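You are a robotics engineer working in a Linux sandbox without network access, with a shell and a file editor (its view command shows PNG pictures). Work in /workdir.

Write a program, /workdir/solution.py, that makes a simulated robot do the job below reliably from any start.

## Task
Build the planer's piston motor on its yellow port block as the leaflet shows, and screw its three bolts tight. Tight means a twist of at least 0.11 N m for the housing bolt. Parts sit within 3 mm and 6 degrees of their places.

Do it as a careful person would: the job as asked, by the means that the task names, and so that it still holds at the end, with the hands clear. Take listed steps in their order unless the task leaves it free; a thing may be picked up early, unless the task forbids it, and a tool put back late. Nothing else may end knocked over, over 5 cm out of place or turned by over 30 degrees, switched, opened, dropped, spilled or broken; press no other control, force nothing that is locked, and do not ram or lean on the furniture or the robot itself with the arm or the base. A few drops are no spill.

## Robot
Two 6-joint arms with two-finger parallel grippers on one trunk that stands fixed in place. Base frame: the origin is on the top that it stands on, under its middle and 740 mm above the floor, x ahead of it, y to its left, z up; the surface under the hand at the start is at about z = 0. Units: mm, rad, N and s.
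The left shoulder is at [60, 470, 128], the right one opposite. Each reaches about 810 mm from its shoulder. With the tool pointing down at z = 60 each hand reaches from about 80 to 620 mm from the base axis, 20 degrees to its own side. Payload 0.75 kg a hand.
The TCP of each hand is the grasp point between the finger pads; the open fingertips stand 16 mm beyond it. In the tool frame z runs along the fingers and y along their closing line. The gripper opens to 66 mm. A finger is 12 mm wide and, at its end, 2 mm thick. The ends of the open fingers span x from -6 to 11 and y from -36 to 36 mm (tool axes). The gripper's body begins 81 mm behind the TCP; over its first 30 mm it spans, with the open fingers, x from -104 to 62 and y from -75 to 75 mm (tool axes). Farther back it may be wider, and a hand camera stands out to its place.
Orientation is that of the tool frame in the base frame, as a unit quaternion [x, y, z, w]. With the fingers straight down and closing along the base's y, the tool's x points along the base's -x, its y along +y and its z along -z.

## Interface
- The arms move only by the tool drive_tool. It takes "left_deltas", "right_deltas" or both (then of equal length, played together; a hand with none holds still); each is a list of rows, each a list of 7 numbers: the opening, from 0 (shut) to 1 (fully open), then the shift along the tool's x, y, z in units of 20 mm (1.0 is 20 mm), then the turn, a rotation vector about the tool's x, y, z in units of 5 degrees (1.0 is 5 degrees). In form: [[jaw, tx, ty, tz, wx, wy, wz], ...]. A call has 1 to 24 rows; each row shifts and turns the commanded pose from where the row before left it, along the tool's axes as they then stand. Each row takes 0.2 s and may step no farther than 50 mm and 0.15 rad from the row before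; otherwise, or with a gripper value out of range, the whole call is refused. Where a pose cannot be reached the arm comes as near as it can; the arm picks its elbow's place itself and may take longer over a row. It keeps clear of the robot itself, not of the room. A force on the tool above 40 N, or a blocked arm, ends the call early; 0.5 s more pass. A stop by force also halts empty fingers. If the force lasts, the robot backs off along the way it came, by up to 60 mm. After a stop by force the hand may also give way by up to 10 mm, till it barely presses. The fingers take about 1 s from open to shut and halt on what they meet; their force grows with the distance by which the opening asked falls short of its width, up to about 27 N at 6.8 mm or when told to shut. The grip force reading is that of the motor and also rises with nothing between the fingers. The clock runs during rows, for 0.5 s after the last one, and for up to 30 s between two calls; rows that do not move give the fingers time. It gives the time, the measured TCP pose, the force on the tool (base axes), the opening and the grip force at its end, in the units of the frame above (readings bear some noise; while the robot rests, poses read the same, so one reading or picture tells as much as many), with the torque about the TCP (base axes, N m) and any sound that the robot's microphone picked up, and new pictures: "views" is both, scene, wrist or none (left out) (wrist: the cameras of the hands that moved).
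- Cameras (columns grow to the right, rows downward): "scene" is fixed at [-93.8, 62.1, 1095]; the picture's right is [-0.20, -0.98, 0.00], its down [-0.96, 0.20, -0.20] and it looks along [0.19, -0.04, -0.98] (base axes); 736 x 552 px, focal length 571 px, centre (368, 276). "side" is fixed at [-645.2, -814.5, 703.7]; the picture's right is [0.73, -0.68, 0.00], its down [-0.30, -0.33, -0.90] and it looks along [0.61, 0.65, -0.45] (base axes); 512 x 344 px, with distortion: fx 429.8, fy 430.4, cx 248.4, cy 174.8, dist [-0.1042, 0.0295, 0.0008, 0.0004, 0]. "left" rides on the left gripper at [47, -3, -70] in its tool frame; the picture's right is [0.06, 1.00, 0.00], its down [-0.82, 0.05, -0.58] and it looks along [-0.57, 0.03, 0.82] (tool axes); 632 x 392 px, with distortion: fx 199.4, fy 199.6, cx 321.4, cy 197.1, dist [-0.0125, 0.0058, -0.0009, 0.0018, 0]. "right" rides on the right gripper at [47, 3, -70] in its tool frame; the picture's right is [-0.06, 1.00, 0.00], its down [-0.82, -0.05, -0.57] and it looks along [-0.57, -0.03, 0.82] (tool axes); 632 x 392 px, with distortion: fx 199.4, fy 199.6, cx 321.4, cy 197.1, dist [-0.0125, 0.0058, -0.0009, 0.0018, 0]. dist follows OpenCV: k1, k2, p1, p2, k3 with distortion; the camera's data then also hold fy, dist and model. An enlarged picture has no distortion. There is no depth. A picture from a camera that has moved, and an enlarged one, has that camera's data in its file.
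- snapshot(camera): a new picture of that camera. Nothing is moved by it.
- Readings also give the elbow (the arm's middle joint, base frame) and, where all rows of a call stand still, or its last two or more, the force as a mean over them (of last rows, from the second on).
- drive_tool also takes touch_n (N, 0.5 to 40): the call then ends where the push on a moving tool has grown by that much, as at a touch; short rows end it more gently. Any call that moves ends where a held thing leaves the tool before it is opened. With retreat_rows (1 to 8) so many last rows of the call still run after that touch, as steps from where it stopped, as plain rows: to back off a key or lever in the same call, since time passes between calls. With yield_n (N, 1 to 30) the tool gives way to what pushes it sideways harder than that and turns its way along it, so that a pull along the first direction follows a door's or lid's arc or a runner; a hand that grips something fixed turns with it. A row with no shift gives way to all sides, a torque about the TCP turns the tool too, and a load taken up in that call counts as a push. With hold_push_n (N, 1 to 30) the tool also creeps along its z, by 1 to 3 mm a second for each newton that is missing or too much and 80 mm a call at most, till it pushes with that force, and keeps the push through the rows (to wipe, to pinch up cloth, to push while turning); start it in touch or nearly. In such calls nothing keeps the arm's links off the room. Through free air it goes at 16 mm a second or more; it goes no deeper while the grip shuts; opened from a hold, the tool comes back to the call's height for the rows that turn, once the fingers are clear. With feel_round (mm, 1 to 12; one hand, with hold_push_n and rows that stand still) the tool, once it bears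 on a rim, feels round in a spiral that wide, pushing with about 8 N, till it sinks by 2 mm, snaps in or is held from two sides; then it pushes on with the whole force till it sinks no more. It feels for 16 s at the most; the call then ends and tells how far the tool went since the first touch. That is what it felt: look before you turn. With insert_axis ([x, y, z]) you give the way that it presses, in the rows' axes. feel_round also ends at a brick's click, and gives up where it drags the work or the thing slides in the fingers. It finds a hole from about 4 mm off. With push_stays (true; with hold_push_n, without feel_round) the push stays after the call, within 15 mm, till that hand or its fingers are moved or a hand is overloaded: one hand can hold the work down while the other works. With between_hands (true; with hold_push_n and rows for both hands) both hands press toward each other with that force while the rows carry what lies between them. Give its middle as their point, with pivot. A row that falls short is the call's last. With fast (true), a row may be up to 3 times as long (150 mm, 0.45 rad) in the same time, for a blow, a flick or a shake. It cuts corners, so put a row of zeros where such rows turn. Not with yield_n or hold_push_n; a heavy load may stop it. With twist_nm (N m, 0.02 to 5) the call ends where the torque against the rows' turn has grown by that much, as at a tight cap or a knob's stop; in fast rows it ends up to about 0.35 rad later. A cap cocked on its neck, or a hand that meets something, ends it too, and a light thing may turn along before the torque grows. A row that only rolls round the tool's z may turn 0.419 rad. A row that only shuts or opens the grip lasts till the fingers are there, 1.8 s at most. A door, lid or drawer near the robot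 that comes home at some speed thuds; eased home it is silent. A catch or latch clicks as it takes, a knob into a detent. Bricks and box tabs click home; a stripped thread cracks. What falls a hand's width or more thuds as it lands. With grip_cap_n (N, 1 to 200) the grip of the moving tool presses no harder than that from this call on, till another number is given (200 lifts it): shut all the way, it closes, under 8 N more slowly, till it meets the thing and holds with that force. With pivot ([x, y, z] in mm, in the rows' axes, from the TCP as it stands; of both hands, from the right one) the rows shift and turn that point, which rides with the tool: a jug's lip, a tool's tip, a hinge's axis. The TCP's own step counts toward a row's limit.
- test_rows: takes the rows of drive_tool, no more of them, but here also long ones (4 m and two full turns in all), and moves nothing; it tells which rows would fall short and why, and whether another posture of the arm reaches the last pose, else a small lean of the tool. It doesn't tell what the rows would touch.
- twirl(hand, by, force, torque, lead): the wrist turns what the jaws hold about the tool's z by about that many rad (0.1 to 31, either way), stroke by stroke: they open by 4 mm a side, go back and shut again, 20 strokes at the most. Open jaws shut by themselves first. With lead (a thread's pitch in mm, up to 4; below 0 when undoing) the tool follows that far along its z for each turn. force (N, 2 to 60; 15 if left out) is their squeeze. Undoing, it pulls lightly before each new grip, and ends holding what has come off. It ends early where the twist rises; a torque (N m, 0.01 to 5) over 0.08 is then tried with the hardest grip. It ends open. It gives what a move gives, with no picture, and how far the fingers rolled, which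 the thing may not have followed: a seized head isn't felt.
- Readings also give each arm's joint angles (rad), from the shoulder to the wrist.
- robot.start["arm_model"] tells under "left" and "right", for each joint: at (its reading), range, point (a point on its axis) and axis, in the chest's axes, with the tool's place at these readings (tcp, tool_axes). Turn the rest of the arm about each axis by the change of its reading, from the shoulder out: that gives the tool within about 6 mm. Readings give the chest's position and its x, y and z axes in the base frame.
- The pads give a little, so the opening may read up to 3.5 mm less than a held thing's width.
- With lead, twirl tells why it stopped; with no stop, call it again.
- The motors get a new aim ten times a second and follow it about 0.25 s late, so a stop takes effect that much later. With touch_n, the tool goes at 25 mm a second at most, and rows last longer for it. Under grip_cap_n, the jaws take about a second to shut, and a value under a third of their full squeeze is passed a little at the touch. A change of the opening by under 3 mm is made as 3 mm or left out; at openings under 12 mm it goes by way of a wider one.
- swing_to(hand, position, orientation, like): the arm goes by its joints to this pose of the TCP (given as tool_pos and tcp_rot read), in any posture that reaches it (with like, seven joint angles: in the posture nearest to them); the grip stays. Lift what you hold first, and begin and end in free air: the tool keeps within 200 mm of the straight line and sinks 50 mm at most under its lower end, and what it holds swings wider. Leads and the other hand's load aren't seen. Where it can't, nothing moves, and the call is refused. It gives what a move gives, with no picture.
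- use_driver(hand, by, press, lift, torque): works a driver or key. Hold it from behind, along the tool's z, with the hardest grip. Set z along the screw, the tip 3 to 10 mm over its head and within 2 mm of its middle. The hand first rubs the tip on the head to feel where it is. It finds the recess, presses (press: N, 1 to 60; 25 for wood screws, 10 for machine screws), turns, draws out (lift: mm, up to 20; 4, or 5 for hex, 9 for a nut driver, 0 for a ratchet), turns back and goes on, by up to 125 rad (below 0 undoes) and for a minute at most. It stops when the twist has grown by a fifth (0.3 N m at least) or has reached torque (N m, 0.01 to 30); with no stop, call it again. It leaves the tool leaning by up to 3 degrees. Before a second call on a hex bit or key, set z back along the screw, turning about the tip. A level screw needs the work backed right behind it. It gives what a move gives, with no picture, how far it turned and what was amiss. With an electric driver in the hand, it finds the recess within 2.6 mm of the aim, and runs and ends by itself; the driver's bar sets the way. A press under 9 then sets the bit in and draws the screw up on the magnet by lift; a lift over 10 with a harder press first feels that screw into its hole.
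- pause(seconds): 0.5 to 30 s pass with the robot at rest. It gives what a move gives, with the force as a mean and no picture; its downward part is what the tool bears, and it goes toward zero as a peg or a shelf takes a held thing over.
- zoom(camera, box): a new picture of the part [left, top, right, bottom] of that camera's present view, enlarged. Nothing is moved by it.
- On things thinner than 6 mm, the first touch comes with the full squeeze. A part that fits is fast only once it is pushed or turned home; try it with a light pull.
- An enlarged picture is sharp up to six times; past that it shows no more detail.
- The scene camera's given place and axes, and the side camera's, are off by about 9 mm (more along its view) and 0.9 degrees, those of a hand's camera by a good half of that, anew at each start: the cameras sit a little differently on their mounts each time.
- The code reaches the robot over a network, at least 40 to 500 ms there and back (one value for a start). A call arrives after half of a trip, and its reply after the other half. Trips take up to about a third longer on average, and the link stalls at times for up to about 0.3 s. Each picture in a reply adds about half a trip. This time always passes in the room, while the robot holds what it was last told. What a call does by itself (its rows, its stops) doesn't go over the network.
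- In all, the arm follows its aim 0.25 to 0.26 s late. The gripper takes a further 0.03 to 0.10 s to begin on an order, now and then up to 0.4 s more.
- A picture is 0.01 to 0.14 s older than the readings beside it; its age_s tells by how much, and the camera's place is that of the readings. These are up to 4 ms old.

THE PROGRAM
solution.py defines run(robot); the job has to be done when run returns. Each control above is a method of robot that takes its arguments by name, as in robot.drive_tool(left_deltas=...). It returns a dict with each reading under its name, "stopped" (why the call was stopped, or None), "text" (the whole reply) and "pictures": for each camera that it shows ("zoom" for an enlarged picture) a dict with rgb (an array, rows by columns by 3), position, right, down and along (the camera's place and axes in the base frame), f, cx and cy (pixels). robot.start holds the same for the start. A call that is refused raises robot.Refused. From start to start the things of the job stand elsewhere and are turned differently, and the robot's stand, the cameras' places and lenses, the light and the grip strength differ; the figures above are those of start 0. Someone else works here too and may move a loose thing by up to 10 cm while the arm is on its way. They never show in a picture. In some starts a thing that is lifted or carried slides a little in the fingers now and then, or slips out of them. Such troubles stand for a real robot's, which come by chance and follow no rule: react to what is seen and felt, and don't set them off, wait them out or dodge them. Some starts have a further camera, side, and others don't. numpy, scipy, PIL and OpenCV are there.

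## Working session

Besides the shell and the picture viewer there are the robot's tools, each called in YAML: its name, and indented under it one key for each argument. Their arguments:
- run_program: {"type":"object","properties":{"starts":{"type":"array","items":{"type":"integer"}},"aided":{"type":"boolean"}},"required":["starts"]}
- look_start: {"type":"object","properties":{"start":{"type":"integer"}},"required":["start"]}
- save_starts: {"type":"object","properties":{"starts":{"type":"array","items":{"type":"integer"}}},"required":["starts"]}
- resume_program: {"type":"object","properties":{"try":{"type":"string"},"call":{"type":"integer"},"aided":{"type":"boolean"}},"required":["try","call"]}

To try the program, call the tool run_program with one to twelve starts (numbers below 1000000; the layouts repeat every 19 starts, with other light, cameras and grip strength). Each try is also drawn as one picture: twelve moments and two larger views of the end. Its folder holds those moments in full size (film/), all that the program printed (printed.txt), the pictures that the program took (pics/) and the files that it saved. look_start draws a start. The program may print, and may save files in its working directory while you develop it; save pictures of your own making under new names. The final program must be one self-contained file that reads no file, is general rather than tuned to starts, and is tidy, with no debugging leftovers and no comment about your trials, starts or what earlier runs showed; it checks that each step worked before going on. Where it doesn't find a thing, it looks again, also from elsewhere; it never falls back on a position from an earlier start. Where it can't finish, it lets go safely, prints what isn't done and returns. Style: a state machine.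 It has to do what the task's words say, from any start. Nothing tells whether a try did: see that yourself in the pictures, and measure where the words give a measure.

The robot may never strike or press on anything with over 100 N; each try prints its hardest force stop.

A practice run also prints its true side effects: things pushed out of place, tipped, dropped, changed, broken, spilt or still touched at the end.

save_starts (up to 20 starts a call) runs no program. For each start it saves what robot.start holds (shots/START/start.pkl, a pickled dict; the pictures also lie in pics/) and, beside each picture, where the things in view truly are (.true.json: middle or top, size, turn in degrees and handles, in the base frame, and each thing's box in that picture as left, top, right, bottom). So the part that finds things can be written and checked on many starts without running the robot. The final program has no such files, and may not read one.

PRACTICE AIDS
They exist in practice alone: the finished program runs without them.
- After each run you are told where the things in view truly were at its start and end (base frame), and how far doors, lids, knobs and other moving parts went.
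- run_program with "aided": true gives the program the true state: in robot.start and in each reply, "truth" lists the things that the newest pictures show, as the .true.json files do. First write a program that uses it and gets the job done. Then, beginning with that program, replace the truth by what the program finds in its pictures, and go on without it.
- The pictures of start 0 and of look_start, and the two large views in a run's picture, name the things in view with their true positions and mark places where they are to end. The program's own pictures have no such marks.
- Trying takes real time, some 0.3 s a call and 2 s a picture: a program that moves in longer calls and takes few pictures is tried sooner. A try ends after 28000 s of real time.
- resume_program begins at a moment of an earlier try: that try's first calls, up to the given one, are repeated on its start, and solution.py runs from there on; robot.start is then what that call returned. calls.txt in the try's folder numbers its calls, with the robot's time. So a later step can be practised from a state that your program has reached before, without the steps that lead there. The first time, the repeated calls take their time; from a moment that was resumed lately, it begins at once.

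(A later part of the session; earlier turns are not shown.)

```bash
cd /workdir; wc -l src/*; cat src/00_head.py src/10_shapes.py src/15_parts.py
```

```text
   128 src/00_head.py
   147 src/10_shapes.py
    70 src/15_parts.py
   255 src/20_vision.py
    33 src/25_fingers.py
   101 src/30_estimate.py
   303 src/40_arm.py
   209 src/50_sight.py
   317 src/60_hands.py
   174 src/70_fitting.py
   274 src/80_job.py
  2011 total
"""Builds the piston motor on its port block and tightens the three housing bolts.

Every part is found and followed by fitting a model of its edges to the pictures. The hands are
steered joint by joint, with the joints' friction allowed for, until the held part is seen to stand
over its place. Units: mm, rad and N; poses are 4 x 4 matrices.
"""
import contextlib
import copy
import dataclasses
import functools

import cv2
import numpy as np
from scipy.spatial.transform import Rotation

DEG = np.pi / 180
UP = np.array([0.0, 0.0, 1.0])
DOWN = np.diag([-1.0, 1.0, -1.0])
OPENING = 66.0
TIP = 18.15


class Trouble(Exception):
    """A step did not go as it should."""


class Lost(Trouble):
    """A thing is nowhere to be seen."""


# ---------------------------------------------------------------------------------------- poses

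def pose(position=(0, 0, 0), rotation=None):
    T = np.eye(4)
    T[:3, 3] = position
    if rotation is not None:
        T[:3, :3] = rotation
    return T


def rot(vector):
    return cv2.Rodrigues(np.asarray(vector, float))[0]


def rotvec(R):
    return Rotation.from_matrix(R).as_rotvec()


def upright(x=0.0, y=0.0, z=0.0, yaw=0.0):
    return pose((x, y, z), rot(UP * yaw))


def pointing_down(point, heading, lean=0.0):
    """A tool pose whose camera faces along `heading`. The fingers point down, and by `lean` ahead."""
    return pose(point, rot(UP * heading) @ DOWN @ rot([0, -lean, 0]))


def raised(T, height):
    return pose(UP * height) @ T


def inv(T):
    return pose(-T[:3, :3].T @ T[:3, 3], T[:3, :3].T)


def apply(T, points):
    return np.asarray(points, float) @ T[:3, :3].T + T[:3, 3]


def moved(T, twist):
    """T shifted by twist[:3] and turned about its own origin by twist[3:], both in outer axes."""
    return pose(T[:3, 3] + twist[:3], rot(twist[3:]) @ T[:3, :3])


def twist_between(A, B):
    """The twist that takes pose A to pose B."""
    return np.r_[B[:3, 3] - A[:3, 3], rotvec(B[:3, :3] @ A[:3, :3].T)]


def spread(T, sigmas):
    """The covariance, in outer axes, of a twist with these spreads along and about T's own axes."""
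    axes = np.kron(np.eye(2), T[:3, :3])
    return axes @ np.diag(np.square(sigmas)) @ axes.T


def carried(lever):
    """The matrix that refers a twist to a point `lever` away from its origin."""
    matrix = np.eye(6)
    matrix[:3, 3:] = np.cross(np.eye(3), lever).T
    return matrix


def yaw_of(T):
    return np.arctan2(T[1, 0] - T[0, 1], T[0, 0] + T[1, 1])


def tilt_of(T):
    return np.arccos(np.clip(T[2, 2], -1, 1))


def slant_of(grip):
    """By how much the foot of a held part points ahead of the fingers."""
    return np.arctan2(grip[0, 2], -grip[2, 2])


def azimuth_of(T):
    """The direction in which a tilted pose's z leans."""
    return np.arctan2(T[1, 2], T[0, 2])


def is_fallen(T):
    return tilt_of(T) > 35 * DEG


def distance_across(a, b):
    """The distance between two points as seen from above."""
    return np.hypot(a[0] - b[0], a[1] - b[1])


def wrap(angle, period=2 * np.pi):
    return (angle + period / 2) % period - period / 2


def ring(radius, count, phase=0.0):
    angles = phase + 2 * np.pi * np.arange(count) / count
    return np.c_[radius * np.cos(angles), radius * np.sin(angles)]


# --------------------------------------------------------------------------------------- shapes

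def outline(discs, grow, spacing=1.0):
    """Evenly spaced points and outward normals on the convex hull of discs (x, y, radius)."""
    normals = ring(1.0, 720, 0.001)
    owner = np.argmax(normals @ discs[:, :2].T + discs[:, 2], axis=1)
    rim = discs[owner, :2] + normals * (discs[owner, 2:] + grow)
    rim, normals = np.r_[rim, rim[:1]], np.r_[normals, normals[:1]]
    along = np.r_[0, np.cumsum(np.linalg.norm(np.diff(rim, axis=0), axis=1))]
    count = max(12, int(along[-1] / spacing))
    stations = (np.arange(count) + 0.5) * along[-1] / count
    both = np.array([np.interp(stations, along, column) for column in np.c_[rim, normals].T]).T
    return both[:, :2], both[:, 2:]


def radii_between(profile, z0, z1):
    """The radii of a profile [(radius, z), ...] at the two ends of a slab, or None outside it."""
    for (ra, za), (rb, zb) in zip(profile, profile[1:]):
        if za <= z0 and z1 <= zb and zb > za:
            return [ra + (rb - ra) * (z - za) / (zb - za) for z in (z0, z1)]
    return None


class Solid:
    """An upright solid with round holes.

    Its cross-section is the convex hull of `discs`, grown by the radius that `profile` gives for
    each height. `holes` is a list of (centres, profile). Profiles run from the bottom up; a third
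    entry False in a profile's point marks an edge that is too faint to be looked for.
    """

    def __init__(self, profile, holes=(), discs=((0, 0, 0),), spacing=1.0):
        self.discs = np.array(discs, float)
        self.profile = [point[:2] for point in profile]
        self.rims = [(self.discs, point[0], point[1], 1) for point in profile if point[2:] != (False,)]
        bores = []
        for centres, bore in holes:
            centres = np.array(centres, float).reshape(-1, 2)
            bores.append((centres, [point[:2] for point in bore]))
            self.rims += [(np.array([[x, y, 0]]), point[0], point[1], -1)
                          for point in bore if point[2:] != (False,) for x, y in centres]
        self.spacing, self.top = spacing, self.profile[-1][1]
        self.faces = ring(1.0, 48)
        self.support = (self.faces @ self.discs[:, :2].T + self.discs[:, 2]).max(axis=1)
        levels = sorted({z for _, z in self.profile} | {z for _, bore in bores for _, z in bore})
        self.slabs = []
        for z0, z1 in zip(levels, levels[1:]):
            outer = radii_between(self.profile, z0, z1)
            inner = [(centres, radii_between(bore, z0, z1)) for centres, bore in bores]
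            if outer is not None:
                self.slabs.append((z0, z1, outer, [hole for hole in inner if hole[1] is not None]))

    def edges(self):
        """Points on the solid's rims, with the rims' directions there."""
        points, tangents = [np.zeros((0, 3))], [np.zeros((0, 3))]
        for discs, grow, z, _ in self.rims:
            rim, normals = outline(discs, grow, self.spacing)
            points.append(np.c_[rim, np.full(len(rim), z)])
            tangents.append(np.c_[-normals[:, 1], normals[:, 0], np.zeros(len(rim))])
        return np.vstack(points), np.vstack(tangents)

    def skin(self):
        """A few points all over the outside."""
        return np.array([(x, y, z) for grow, z in self.profile for x, y in outline(self.discs, grow, 12)[0]])

    def limbs(self, eye):
        """Points on the lines where a round solid's sides turn away from the eye."""
        points, tangents = [np.zeros((0, 3))], [np.zeros((0, 3))]
        centre = self.discs[0, :2]
        offset = eye[:2] - centre
        reach, bearing = np.hypot(*offset), np.arctan2(offset[1], offset[0])
        for (ra, za), (rb, zb) in zip(self.profile, self.profile[1:]):
            if len(self.discs) == 1 and ra == rb and zb - za > 2.5 and reach > 1.2 * ra:
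                heights = np.arange(za + 0.5, zb - 0.4, self.spacing)
                for angle in bearing + np.arccos(ra / reach) * np.array([-1, 1]):
                    points.append(np.c_[np.tile(centre + ring(ra, 1, angle)[0], (len(heights), 1)), heights])
                    tangents.append(np.tile(UP, (len(heights), 1)))
        return np.vstack(points), np.vstack(tangents)

    def gaps(self, points):
        """How far points lie outside the solid's widest outline."""
        return (points[:, :2] @ self.faces.T - self.support).max(axis=1) - max(radius for radius, _ in self.profile)

    def hides(self, points, eye, slack):
        """Which points the solid hides from the eye; it counts as thinner all round by `slack`."""
        hidden = np.zeros(len(points), bool)
        rays = eye - points
        rise = np.where(np.abs(rays[:, 2]) < 1e-6, 1e-6, rays[:, 2])
        for z0, z1, outer, holes in self.slabs:
            t = np.clip((np.array([[z0 + 0.02], [z1 - 0.02]]) - points[:, 2]) / rise, 0, 1)
            index = np.flatnonzero((t[0] != t[1]) & ~hidden)
            ends = points[index] + t[:, index, None] * rays[index]
            share = (ends[..., 2] - z0) / (z1 - z0)
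            crossed = self._crosses(ends[..., :2], outer[0] + (outer[1] - outer[0]) * share - slack)
            for centres, (ra, rb) in holes:
                gaps = np.linalg.norm(ends[:, :, None, :2] - centres, axis=3)
                crossed &= ~(gaps < (ra + (rb - ra) * share + slack)[..., None]).all(axis=0).any(axis=1)
            hidden[index[crossed]] = True
        return hidden

    def _crosses(self, ends, radii):
        if len(self.discs) == 1:
            a, step = ends[0] - self.discs[0, :2], ends[1] - ends[0]
            s = np.clip(-(a * step).sum(axis=1) / ((step ** 2).sum(axis=1) + 1e-9), 0, 1)
            return np.any([np.linalg.norm(a + u[:, None] * step, axis=1) < radii[0] + u * (radii[1] - radii[0])
                           for u in (s, 0 * s, 0 * s + 1)], axis=0)
        a, b = ends @ self.faces.T - self.support - radii[..., None]
        s = a / np.where(a == b, 1e-9, a - b)
        enter = np.where(a > 0, np.where(b > 0, 2, s), 0).max(axis=1)
        leave = np.where((b > 0) & (a <= 0), s, 1).min(axis=1)
        return enter < leave


class Shape:
    """A rigid thing made of solids. It looks the same after a turn by `period` about its z.

    `lines` lists further edges, each as a row of points.
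    """

    def __init__(self, name, solids, period=0.0, lines=()):
        self.name, self.solids, self.period = name, solids, period
        edges = [solid.edges() for solid in solids]
        for line in lines:
            steps = np.gradient(line, axis=0)
            edges.append((line, steps / np.linalg.norm(steps, axis=1, keepdims=True)))
        self.points, self.tangents = map(np.vstack, zip(*edges))
        self.skin = np.vstack([solid.skin() for solid in solids])
        self.height = max(solid.top for solid in solids)
        self.middle = UP * self.height / 2
        self.radius = np.hypot(*self.points[:, :2].T).max()

    def box(self, T, margin):
        """Points that enclose the shape at the pose T."""
        return apply(T, [(x, y, z) for x, y in ring(self.radius + margin, 12) for z in (0, self.height)])

    def bottom(self, T):
        """The height of the shape's lowest point at the pose T."""
        return apply(T, self.skin)[:, 2].min()

    def contours(self, eye):
        parts = [(self.points, self.tangents)] + [solid.limbs(eye) for solid in self.solids]
        return map(np.vstack, zip(*parts))

    def hides(self, points, eye, slack):
        return np.any([solid.hides(points, eye, slack) for solid in self.solids], axis=0)


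AXIS = (0, 0)
LUGS = ring(47, 3)
BORES = ring(21.5, 9)
FLANGE = [(x, y, 10) for x, y in LUGS] + [(0, 0, 40)]
WASHERS = [(x, y) for x in (-63, 63) for y in (-73, 73)]
PINS = [(-24, 0), (24, 0)]
BLOCK = Shape("port block", [
    Solid([(0, 0), (0, 10)], discs=[(x, y, 8) for x in (-67, 67) for y in (-77, 77)], spacing=2),
    *[Solid([(6.85, 10, False), (6.85, 11.3)], discs=[(x, y, 0)]) for x, y in WASHERS],
    Solid([(0, 10), (0, 44)], [(LUGS, [(4.1, 20, False), (4.1, 41.8), (6.4, 44)])], FLANGE),
    Solid([(32, 44), (32, 46.8), (30.8, 48)]),
    Solid([(10, 48), (10, 57.5), (8.5, 59)], [(AXIS, [(5.4, 48, False), (5.4, 57.5), (6.85, 59)])]),
    *[Solid([(2, 48), (2, 51, False), (0.5, 53, False)], discs=[(x, y, 0)], spacing=0.7) for x, y in PINS],
], 2 * np.pi)
VALVE = Shape("valve plate", [Solid([(29.5, 0), (29.5, 4.65, False), (29.15, 5)], [
    (AXIS, [(10.35, 0), (10.35, 3.8), (11.55, 5)]), (PINS, [(2.65, 0), (2.65, 3.8), (3.85, 5)])])], np.pi,
    [np.c_[ring(radius, 136, phase)[:35], np.full(35, 5)] for radius in (19, 23.9) for phase in (45 * DEG, 225 * DEG)])
BARREL = Shape("cylinder barrel", [
    Solid([(30, 0), (30, 39.8, False), (29.8, 40)], [(BORES, [(6.2, 5, False), (6.2, 39.2), (7, 40)])]),
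    Solid([(10, 40), (10, 47.1), (9.1, 48)], [(AXIS, [(7.3, 40, False), (7.3, 47), (8.3, 48)])])], 40 * DEG)
GUIDE = Shape("ball guide", [Solid([(14.5, 0), (14.5, 7.6), (14.1, 8), (12.55, 8), (12.3, 11, False), (11.2, 14)],
                                   [(AXIS, [(11.3, 0, False), (10.35, 1), (10.35, 14)])], spacing=0.6)])
RETAINER = Shape("piston retainer", [Solid([(30, 0), (30, 3.65, False), (29.65, 4)], [
    (AXIS, [(13, 0), (13, 4)]), (BORES, [(6.57, 0), (6.57, 4)])])], 40 * DEG)
PISTON = Shape("piston", [Solid([(4.4, 0), (5.95, 1.6), (5.95, 34.6), (5.2, 35.4), (5.2, 36.3, False), (5.9, 39, False),
                                 (5.9, 45, False), (7, 45), (7, 49)], spacing=0.5)])
ROTOR = Shape("retainer with its pistons", RETAINER.solids + [
    Solid([(7, 4), (7, 8)], discs=[(x, y, 0)], spacing=0.8) for x, y in BORES], 40 * DEG)
SHAFT = Shape("drive shaft", [Solid([(5, 0), (5, 15, False), (5.8, 15, False), (5.8, 22, False), (7.2, 24, False),
                                     (7.2, 46.5, False), (9.5, 46.5), (9.5, 60), (8, 61.5), (8, 105.5), (6.5, 107)],
                                    spacing=0.6)])
THRUST = Shape("thrust plate", [Solid([(29.5, 0), (29.5, 4.65, False), (29.15, 5)],
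                                      [(AXIS, [(9.95, 0), (9.95, 3.8), (11.15, 5)])])])
HOUSING = Shape("motor housing", [
    Solid([(36.4, 0), (36.4, 72, False)]),
    *[Solid([(10, 0), (10, 72, False)], discs=[(x, y, 0)]) for x, y in LUGS],
    Solid([(0, 72), (0, 79.8, False), (-0.2, 80)], [(LUGS, [(4.5, 72, False), (4.5, 78.8), (5.8, 80)])], FLANGE),
    Solid([(15.1, 80), (15.1, 98)], [(AXIS, [(8.8, 80, False), (8.8, 98)])])], 120 * DEG)
HEXAGON = np.c_[ring(1, 6, 30 * DEG), np.zeros(6)]
BOLT = Shape("housing bolt", [
    Solid([(2.8, 0, False), (3.9, 2.7), (3.9, 88.5, False), (8.5, 88.5), (8.5, 90.5)], spacing=0.6),
    Solid([(0, 90.5), (0, 98.7)], discs=7.5 * HEXAGON, spacing=0.5),
    Solid([(0, 98.7, False), (0, 100)], discs=6.55 * HEXAGON, spacing=0.5),
], 60 * DEG, [np.linspace(corner + 91 * UP, corner + 98.3 * UP, 14) for corner in 7.5 * HEXAGON])

TRAY_HOLES = [(x, y) for x in (-46, 0, 46) for y in (-46, 0, 46)]
TRAY = Shape("piston tray", [
    Solid([(0, 0, False), (0, 4)], discs=[(x, y, 5) for x in (-58, 58) for y in (-78, 78)], spacing=2),
    Solid([(0, 4, False), (0, 18.3)], [(TRAY_HOLES, [(7.4, 4, False), (7.4, 18.3)])],
          [(x, y, 4) for x in (-59, 59) for y in (-59, 59)], spacing=1.5)], np.pi)
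SHAFT_HOLE = (0, 69)
BOLT_HOLES = [(0, 23), (0, -23), (0, -69)]
STAND = Shape("bolt stand", [
    Solid([(0, 0, False), (0, 4)], discs=[(x, y, 5) for x in (-13, 13) for y in (-100, 100)], spacing=1.5),
    Solid([(0, 4, False), (0, 34)], [(SHAFT_HOLE, [(8.2, 4, False), (8.2, 34)]), (BOLT_HOLES, [(5.1, 4, False), (5.1, 34)])],
          [(x, y, 4) for x in (-14, 14) for y in (-81, 81)], spacing=1.5)], 2 * np.pi)
RAIL_TOP = 13.0
RAIL = Shape("plate rail", [Solid([(0, 0, False), (0, RAIL_TOP)], spacing=3,
                                  discs=[(x, y, 1) for x in (-125, 125) for y in (-16, 16)])], np.pi)
DISCS = {BARREL: 40, RETAINER: 4, VALVE: 5, THRUST: 5}
RODS = (PISTON, SHAFT, BOLT)
# How a fallen rod stands out from what it lies on. First the contrast that says nothing either way, then
# stretches of the rod: from and to, offsets on it and beside it, and weights for being warmer and lighter.
TINTS = {PISTON: (0.28, [(39, 48, 4, 10, (1, 0)), (4, 33, 2.5, 9, (-0.6, 0))]),
         SHAFT: (0.0, [(3, 21, 3, 7.5, (-0.3, 0)), (63, 104, 5.5, 10.5, (-0.4, 0))]),
         BOLT: (0.42, [(21, 86, 2, 6.5, (0, -0.3)), (92, 99, 6, 10, (0, -0.5))])}
WEIGHTS = {BARREL: 3.5, HOUSING: 3.0, SHAFT: 1.3, VALVE: 0.9, THRUST: 0.9}
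# The tilts, in degrees, at which a lost part is looked for. A rod lies flat at the last one.
TILTS = {PISTON: [0, 89], SHAFT: [0, 70, 90], BOLT: [0, 70, 87], VALVE: [0, 20], RETAINER: [0, 20], THRUST: [0, 20],
         GUIDE: [0, 25], BARREL: [0, 15], HOUSING: [0, 10]}
```

```bash
cd /workdir; cat src/70_fitting.py
```

```text
# -------------------------------------------------------------------------------------- fitting

SHIFTS = np.c_[np.r_[np.zeros((3, 2)), ring(0.9, 5), ring(1.6, 6)], np.zeros(14)]
TURNS = np.c_[np.zeros((14, 2)), DEG * np.array([0, 4, -4, 8, -8, 12, -12, 16, -16, 20, 2, -2, 6, -6])]
TIGHT = 0.16
PITCH = 1.25


class Level:
    """A point on a thing that the foot of a part has to pass, or to end at.

    `tries` lists the shifts and turns with which to try again where the part is held up there.
    """

    def __init__(self, thing, z, at=AXIS, tries=SHIFTS):
        self.thing, self.point, self.tries = thing, np.array([*at, z], float), tries

    def position(self):
        return apply(self.thing.pose, self.point)


class Step:
    """A part, the narrow places on its way, its seat, and the things to steer by.

    The part ends turned like the thing that bears its seat. It is led until its foot is `end` above
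    the seat, but the fingertips stay `tips` above it. `proof` is the merit of a fit that shows the
    part there; an empty seat has like edges.
    """

    def __init__(self, part, gates, seat, marks, tips=-50.0, end=-3.0):
        self.part, self.gates, self.seat, self.marks = part, gates, seat, marks
        self.tips, self.end = tips, end
        self.proof = 0.55 if part.shape in (PISTON, THRUST) else 0.4
        self.hold, self.origin, self.pickup, self.troubles = None, None, None, 0

    def place(self):
        return upright(*self.seat.position(), yaw_of(self.seat.thing.pose))


class Fitter(Hands):
    """Leads held parts through narrow places to their seats, and drives the bolts."""

    def watch(self, step):
        """Looks at the held part and at the things to steer by, which may have been nudged."""
        for mark in step.marks[1:]:
            turn = 0.04 if mark.shape in (ROTOR, HOUSING) else 0.005
            self.estimate.loosen(mark, np.diag(np.square([0.1, 0.1, 0.03, 0.001, 0.001, turn])))
        if max(self.look(self.arm, step.marks, step.marks[1:])) <= SEEN:
            raise Trouble("the place for the %s is not seen" % step.part.shape.name)

    def over(self, step, level, height, shift=(0, 0, 0)):
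        """The tool's pose that holds the part upright, with its foot `height` above a level."""
        foot = level.position() + [*shift[:2], height]
        return upright(*foot, yaw_of(step.place()) + shift[2]) @ inv(self.arm.grip)

    def height(self, step, level):
        return step.part.pose[2, 3] - level.position()[2]

    def lowest(self, step, level):
        """How low the foot may be led, as a height above a level: a little past the seat, if the fingers allow."""
        fingers = hand_points(self.arm.width)
        tips = apply(inv(self.arm.grip), fingers[fingers[:, 2] > 0])[:, 2].min()
        return step.seat.position()[2] - level.position()[2] + max(step.end, step.tips + 0.5 - tips)

    def best_turn(self, step):
        """Of the turns at which the held part looks the same, the one that suits the hand best, as (cost, turn)."""
        arm, place = self.arm, step.place()
        seat, start = raised(place, self.lowest(step, step.seat)), pose(step.gates[0].position() + 30 * UP, place[:3, :3])

        def cost(turn):
            hand = inv(arm.grip @ upright(yaw=turn))
            return self.crowding(seat @ hand, arm.width + 9, arm.load) + arm.strain(seat @ hand) + arm.strain(start @ hand)
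        return min((cost(turn), turn) for turn in np.arange(0, 6.28, arm.load.shape.period or 10 * DEG))

    def sink(self, step, level, height, shift):
        """Lowers the part in short stages, so that it never presses hard where it is held up."""
        start = self.height(step, level)
        for stage in np.linspace(start, height, int(abs(start - height) / 14) + 2)[1:]:
            self.arm.move(self.over(step, level, stage, shift), pace=5, free=False)
            if self.height(step, level) > stage + 6:
                raise Trouble("the %s is held up" % step.part.shape.name)

    def enter(self, step, gate, turn):
        """Lowers the part through a gate; where it is held up, lifts it and aims anew. Gives the turn that did it."""
        arm = self.arm
        slack = [0.6, 0.6, 1.5, 0.012, 0.012, 0.012 if step.part.shape.period else 0.03]
        for shift in gate.tries + turn:
            arm.steer(self.over(step, gate, 2.5, shift), arm.grip[:3, 3], slack)
            self.watch(step)
            arm.steer(self.over(step, gate, 2.5, shift), arm.grip[:3, 3], slack)
            arm.move(self.over(step, gate, max(-6.5, self.lowest(step, gate)), shift), pace=3, free=False)
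            if self.height(step, gate) < -2.8 or self.height(step, step.seat) < 2:
                return shift * UP
            arm.move(raised(arm.tool(), 4), free=False)
        raise Trouble("the %s does not go in" % step.part.shape.name)

    def insert(self, step):
        """Carries the part through its gates and down to its seat, or to where it is let slide onto it."""
        turn = np.zeros(3)
        self.travel(self.arm, self.over(step, step.gates[0], 20))
        self.watch(step)
        self.arm.move(self.over(step, step.gates[0], 4), pace=8)
        for gate in step.gates:
            if self.height(step, gate) > 6:
                self.sink(step, gate, 3, turn)
            turn = self.enter(step, gate, turn)
        if step.part.shape is BOLT:
            self.sink(step, step.gates[0], -65, turn)
            self.square_up(step, step.gates[0].thing)
        end = self.lowest(step, step.seat)
        self.sink(step, step.seat, end, turn)
        if end < 3:
            self.watch(step)
            if self.height(step, step.seat) > max(end, 0) + 2.8 or tilt_of(step.part.pose) > 6 * DEG:
                raise Trouble("the %s does not reach its seat" % step.part.shape.name)

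    def square_up(self, step, thing):
        """Turns a thing on the block back into line, by the held part that is stuck in it."""
        for _ in range(9):
            error = wrap(yaw_of(thing.pose) - yaw_of(self.block.pose), thing.shape.period)
            if abs(error) < 2 * DEG:
                return
            turn = self.block.pose @ upright(yaw=np.clip(-error, -0.2, 0.2)) @ inv(self.block.pose)
            self.arm.move(turn @ self.arm.tool(), pace=4, free=False)
            thing.place = turn @ thing.place
            self.watch(step)

    def caught(self, step):
        """Whether a part that was lost over the motor is in its seat or on a gate. If so, it is known again."""
        part, gate = step.part, step.gates[0]
        if gate.thing.shape is HOUSING:
            self.estimate.loosen(gate.thing, np.diag([0, 0, 0, 0, 0, 0.5 ** 2]))
            self.spot(self.overlook(self.block.middle, 240, 0, 30), gate.thing, 10, [self.block])
        for level in [step.seat] + step.gates[::-1]:
            guess = upright(*gate.position()[:2], level.position()[2], yaw_of(step.place()))
            if self.confirm(part, guess, step.proof) and distance_across(part.middle, gate.position()) < 10:
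                self.things.append(part)
                return True
        return False

    def is_seated(self, step):
        error, shape = twist_between(step.place(), step.part.pose), step.part.shape
        turn = wrap(error[5], shape.period) if shape.period and shape is not BOLT else 0
        return max(np.hypot(*error[:2]), abs(error[2])) < 2.8 and max(tilt_of(step.part.pose), abs(turn)) < 5 * DEG

    def on_head(self, bolt, above):
        """The tool's pose over a bolt's head, square to its flats, with the wrist rolled far back."""
        heading = self.arm.bearing(bolt.middle) + 2.2
        heading += wrap(yaw_of(bolt.pose) + 30 * DEG - heading, BOLT.period)
        return pointing_down(apply(bolt.pose, UP * GRIPS[BOLT][0]) + UP * (TIP + above), heading)

    def stroke(self, step):
        """Turns a bolt as far as the wrist goes. Tells whether it stopped and then bore the full twist."""
        arm, bolt = self.arm, step.part
        arm.move(self.on_head(bolt, 11), pace=5)
        self.spot(arm, bolt, 10, step.marks)
        arm.steer(self.on_head(bolt, 10), TIPS, [1, 1, 2, 0.012, 0.012, 0.06])
        arm.move(self.on_head(bolt, 0.5), pace=5)
        self.pinch(arm, self.on_head(bolt, 0), GRIPS[BOLT][1], 0.06)
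        arm.push(-4 * UP)
        start, twists = arm.joints[5], []
        stopped = arm.roll(2.6 - start, 0.25, twist_nm=TIGHT)
        turned = arm.joints[5] - start
        if stopped:
            twists = [arm.twist for _ in range(3) if not arm.roll(0.07, 0.1)]
        bolt.place = bolt.place @ upright(z=-PITCH * turned / (2 * np.pi), yaw=-turned)
        self.estimate.loosen(bolt, np.diag(np.square([0.2, 0.2, 0.7, 0, 0, 0.1])))
        arm.relax()
        arm.set_jaw(23)
        arm.move(raised(arm.tool(), 12), pace=6, free=False)
        arm.settle()
        return len(twists) == 3 and np.median(twists) > TIGHT
```

```bash
cd /workdir; cat src/80_job.py
```

```text
# ------------------------------------------------------------------------------------------ job

PATIENCE = 10


class Job(Fitter):
    """The state machine. Each state does one piece of the work, checks it, and gives the next state."""

    def __init__(self, robot):
        super().__init__(robot)
        self.rotor = Thing(ROTOR)
        self.pistons = [Thing(PISTON, self.tray) for _ in TRAY_HOLES]
        self.shaft, self.bolts = Thing(SHAFT, self.stand), [Thing(BOLT, self.stand) for _ in BOLT_HOLES]
        self.plates = [Thing(shape) for shape in (VALVE, RETAINER, THRUST)]
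        self.loose = [Thing(shape) for shape in (HOUSING, BARREL, GUIDE)]
        self.steps = self.leaflet()
        self.untightened = self.steps[-len(self.bolts):]
        self.rail, self.clearings = Thing(RAIL), []

    def leaflet(self):
        """The steps in the leaflet's order."""
        block, shaft = self.block, self.shaft
        (valve, retainer, thrust), (housing, barrel, guide) = self.plates, self.loose
        return [
            Step(valve, [Level(block, 59)], Level(block, 48), [block], 0),
            Step(barrel, [Level(block, 59)], Level(block, 53), [block]),
            Step(guide, [Level(barrel, 48)], Level(barrel, 40), [block, barrel], 0),
            Step(retainer, [Level(guide, 14)], Level(barrel, 48), [block, barrel, guide], -7),
            *[Step(piston, [Level(retainer, 4, bore), Level(barrel, 40, bore)], Level(barrel, 7, bore),
                   [block, barrel, retainer], 50) for piston, bore in zip(self.pistons, BORES)],
            Step(shaft, [Level(barrel, 48), Level(barrel, 17.6, tries=TURNS), Level(block, 59)], Level(barrel, 1.3),
                 [block, barrel, self.rotor]),
            Step(thrust, [Level(shaft, 107), Level(shaft, 61.5)], Level(barrel, 56), [block, barrel, shaft], -3),
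            Step(housing, [Level(block, 114), Level(block, 89.5), Level(block, 48)], Level(block, 44), [block]),
            *[Step(bolt, [Level(housing, 80, lug)], Level(block, 42, lug), [block, housing], 83, 3.5)
              for bolt, lug in zip(self.bolts, LUGS)]]

    @property
    def step(self):
        return (self.steps + self.untightened)[0]

    def floors(self, thing):
        """The heights of what a thing may rest on."""
        return [0, RAIL_TOP] if thing in self.plates else [0, TRAY.height] if thing.shape in RODS else [0]

    def run(self, state):
        while state:
            try:
                state = state()
            except (Trouble, self.robot.Refused, np.linalg.LinAlgError) as trouble:
                print("Trouble:", trouble)
                state = self.after_trouble(state, trouble)

    def after_trouble(self, state, trouble):
        if state in (self.give_up, self.finish):
            return self.report
        self.step.troubles += 1
        if self.step.troubles > PATIENCE or isinstance(trouble, Lost):
            return self.give_up
        self.estimate.loosen(self.arm, np.eye(6) * 0.01 ** 2)
        return state if state in (self.survey, self.measure) else self.recover

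    def survey(self):
        """Clears the scene camera's view, and finds the fixtures and the loose parts in it."""
        for arm in self.arms:
            self.park(arm)
        whole = [self.tile(self.scene, BENCH, 25)]
        tiles = [self.tile(self.scene, area, 40) for area in split(BENCH, 300)]
        for thing in self.fixtures + self.loose[:2] + self.plates + self.loose[2:]:
            large, floor = thing.shape not in GRIPS, RAIL_TOP if thing in self.plates else 0
            self.forget(thing)
            fit, T = self.find_in_scene(whole if large else tiles, thing.shape, floor)
            if fit.support > (0.3 if large else 0.42):
                self.expect(thing, T, 40, turn=0.1)
                self.estimate.update(self.scene, thing, fit)
        return self.measure

    def measure(self):
        """Tunes both hands' cameras on the block, places the racks, and finds what is still missing."""
        self.hunt(self.block)
        for arm in self.arms[::-1]:
            self.tune(self.call_arm(arm.chain.points[0]))
            if arm is self.arms[1]:
                self.read_racks()
        for thing in self.loose + self.plates:
            self.hunt(thing)
        places = np.array([plate.middle[:2] for plate in self.plates])
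        dx, dy = np.linalg.svd(places - places.mean(axis=0))[2][0]
        self.expect(self.rail, upright(*places.mean(axis=0), 0, np.arctan2(dy, dx)), 3)
        self.clearings = [raised(self.tray.pose, TRAY.height), self.loose[1].pose]
        self.step.troubles = 0
        return self.fetch

    def hunt(self, thing):
        """Finds a thing with the hands, if the scene camera has not shown it."""
        if thing not in self.things:
            self.seek(thing, self.floors(thing))
            floor = min(self.floors(thing), key=lambda z: abs(z - thing.pose[2, 3]))
            self.expect(thing, upright(*thing.pose[:2, 3], floor, yaw_of(thing.pose)), 10, turn=0.1)

    def tune(self, arm):
        """Finds where a hand's camera sits and how its arm is bent."""
        arm.jaw = 1.0
        for height, turn in ((200, 0), (170, 1.2), (170, -1.2), (150, 0)):
            self.hover(arm, self.block.middle, height, turn)
            if self.calibrate(arm):
                break
        else:
            raise Trouble("the fingers are not seen")
        self.spot(arm, self.block, 50)
        for turn in (0.6, -0.6):
            self.hover(arm, self.block.middle, 145, turn)
            self.spot(arm, self.block, 10)

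    def read_racks(self):
        """Places the tray and the stand, and sees from the side at which end of the stand the shaft is."""
        for rack in (self.tray, self.stand):
            self.hunt(rack)
            arm = self.call_arm(rack.middle)
            for turn in (1, 0):
                self.hover(arm, rack.middle, 190, turn)
                self.spot(arm, rack, 25)
        stand = self.stand
        self.hover(arm, stand.middle, 180, wrap(yaw_of(stand.pose), np.pi) - arm.bearing(stand.middle), 100)
        self.spot(arm, stand, 25)
        view = self.picture(arm, np.r_[stand.corners(), stand.corners() + UP * 80])

        def likeness(T):
            stand.place = T
            for part, hole in zip([self.shaft] + self.bolts + self.pistons, [SHAFT_HOLE] + BOLT_HOLES + TRAY_HOLES):
                self.expect(part, part.rack.pose @ upright(*hole, 4), 0.9, 0.5, 0.02, 0.5 * (part in self.bolts) + 0.01)
            return sum(self.match(arm, view, part).merit for part in (self.shaft, self.bolts[-1]))
        likeness(max([stand.pose, stand.pose @ upright(yaw=np.pi)], key=likeness))
        for bolt in self.bolts:
            self.observe(arm, view, bolt)

    def fetch(self):
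        """Takes the next part: a bolt by its flats, a plate on the rail from beside the rail."""
        step, part = self.step, self.step.part
        headings = np.arange(0, 360, 15) * DEG
        if part.shape is BOLT:
            headings = yaw_of(part.pose) + np.arange(30, 360, 60) * DEG
        elif part in self.plates and abs(part.pose[2, 3] - RAIL_TOP) < 6:
            headings = yaw_of(self.rail.pose) + np.array([0, np.pi])
        arm = self.call_arm(part.middle)
        step.hold = self.grasp(arm, part, headings)
        step.origin, step.pickup = part.pose, arm.tool()
        self.look(arm, [])
        if part.shape in RODS and is_fallen(part.pose) and not step.hold.makeshift:
            self.dangle(arm)
            return self.hang
        arm.move(raised(arm.tool(), 40), pace=8, free=False)
        return self.shift if step.hold.makeshift else self.fit

    def shift(self):
        """Moves a fallen rod to where it can be taken by its top."""
        self.lay_down(self.arm, self.clearings)
        self.step.troubles += 1
        return self.find if self.step.troubles <= PATIENCE else self.give_up

    def hang(self):
        """Brings a rod that was taken from the side in line with the fingers."""
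        for lean in (10, 15, 25, 35, 45):
            if abs(slant_of(self.arm.grip)) > 15 * DEG:
                self.straighten(self.arm, lean * DEG)
        if abs(slant_of(self.arm.grip)) > 60 * DEG:
            raise Trouble("the %s does not swing upright" % self.step.part.shape.name)
        return self.fit

    def fit(self):
        """Sets the held part in its place, or in that of a like part where the hand has more room."""
        step, options = self.step, []
        for other in self.steps:
            if other.part.shape is step.part.shape and all(cost > 50 for cost, _, _ in options):
                options.append((*self.best_turn(other), other))
        _, turn, other = min(options, key=lambda option: option[0])
        step.gates, step.seat, other.gates, other.seat = other.gates, other.seat, step.gates, step.seat
        self.arm.grip = self.arm.grip @ upright(yaw=turn)
        self.insert(step)
        if step.part is self.shaft:
            self.square_up(step, self.rotor)
        self.let_go(self.arm, upright(*step.seat.position(), yaw_of(step.part.pose)))
        return self.check

    def check(self):
        """Makes sure that the part sits where it belongs."""
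        step, part, retainer = self.step, self.step.part, self.plates[1]
        self.spot(self.arm, part, 20, step.marks, step.proof)
        if not self.is_seated(step):
            raise Trouble("the %s is not seated" % part.shape.name)
        if part is retainer:
            turn = yaw_of(part.pose) - yaw_of(step.place())
            part.place = part.place @ upright(yaw=wrap(turn, RETAINER.period) - turn)
        if part.shape is PISTON and self.steps[1].part is self.shaft:
            self.forget(retainer, *self.pistons)
            self.expect(self.rotor, retainer.pose, 0.5, 0.5)
        self.steps.pop(0).troubles = 0
        return self.fetch if self.steps else self.tighten

    def tighten(self):
        """Screws the next bolt down until it bears the twist with its head on the housing."""
        step, arm = self.step, self.arm
        bolt, arm.jaw = step.part, 23 / OPENING
        self.travel(arm, self.on_head(bolt, 18))
        if not any(self.stroke(step) for _ in range(12)):
            raise Trouble("a bolt does not get tight")
        self.spot(arm, bolt, 10, step.marks)
        if self.height(step, step.gates[0]) > -86.5:
            raise Trouble("a bolt sticks before its head is down")
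        self.untightened.pop(0)
        return self.tighten if self.untightened else self.finish

    def recover(self):
        """Draws the hand back, and goes on from what it still holds."""
        step, arm, part = self.step, self.arm, self.step.part
        if arm.holds():
            engaged = distance_across(part.pose[:3, 3], step.seat.position()) < 30
            arm.move(raised(arm.tool(), max(10, engaged * (20 - self.height(step, step.gates[0])))), pace=8, free=False)
            if step.hold.makeshift:
                return self.shift
            return self.hang if part.shape in RODS and abs(slant_of(arm.grip)) > 25 * DEG else self.fit
        if arm.load:
            shift = (part.middle - apply(step.origin, part.shape.middle)) * [1, 1, 0]
            arm.load = None
            self.expect(part, pose(shift) @ step.origin, 3)
        if arm.jaw == 0:
            arm.set_jaw(max(arm.width, GRIPS[part.shape][1]) + 10)
        arm.move(raised(arm.tool(), self.headroom(arm, arm.tool()) - arm.tool()[2, 3] + 5), pace=12, free=False)
        if self.steps:
            return self.find
        self.expect(part, part.pose, 1, 2, 0.01, 0.5)
        return self.tighten

    def find(self):
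        """Looks for the part again. A fallen one then waits until the like ones are fitted and out of its way."""
        step, part = self.step, self.step.part
        guesses = [part.pose]
        if step.origin is not None and distance_across(step.origin[:3, 3], part.pose[:3, 3]) > 5:
            guesses.append(step.origin)
        if distance_across(part.middle, step.seat.position()) < 60 and self.caught(step):
            return self.check if self.is_seated(step) else self.fetch
        self.seek(part, self.floors(part), guesses)
        if is_fallen(part.pose):
            self.steps.insert(sum(other.part.shape is part.shape for other in self.steps) - 1, self.steps.pop(0))
        return self.fetch

    def give_up(self):
        """Sets a held part down where it came from."""
        step, arm = self.step, self.arm
        if arm.holds():
            self.travel(arm, raised(step.pickup, 45))
            arm.move(step.pickup, pace=5, free=False)
            self.let_go(arm, step.origin)
        return self.finish

    def finish(self):
        self.park(self.arm)
        return self.report

    def report(self):
        if self.steps:
            print("Not fitted:", ", ".join(step.part.shape.name for step in self.steps))
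        if self.untightened:
            print("Bolts not tight:", len(self.untightened))
        else:
            print("The motor is built and its bolts are tight.")


def run(robot):
    cv2.setNumThreads(1)
    job = Job(robot)
    job.run(job.survey)
```

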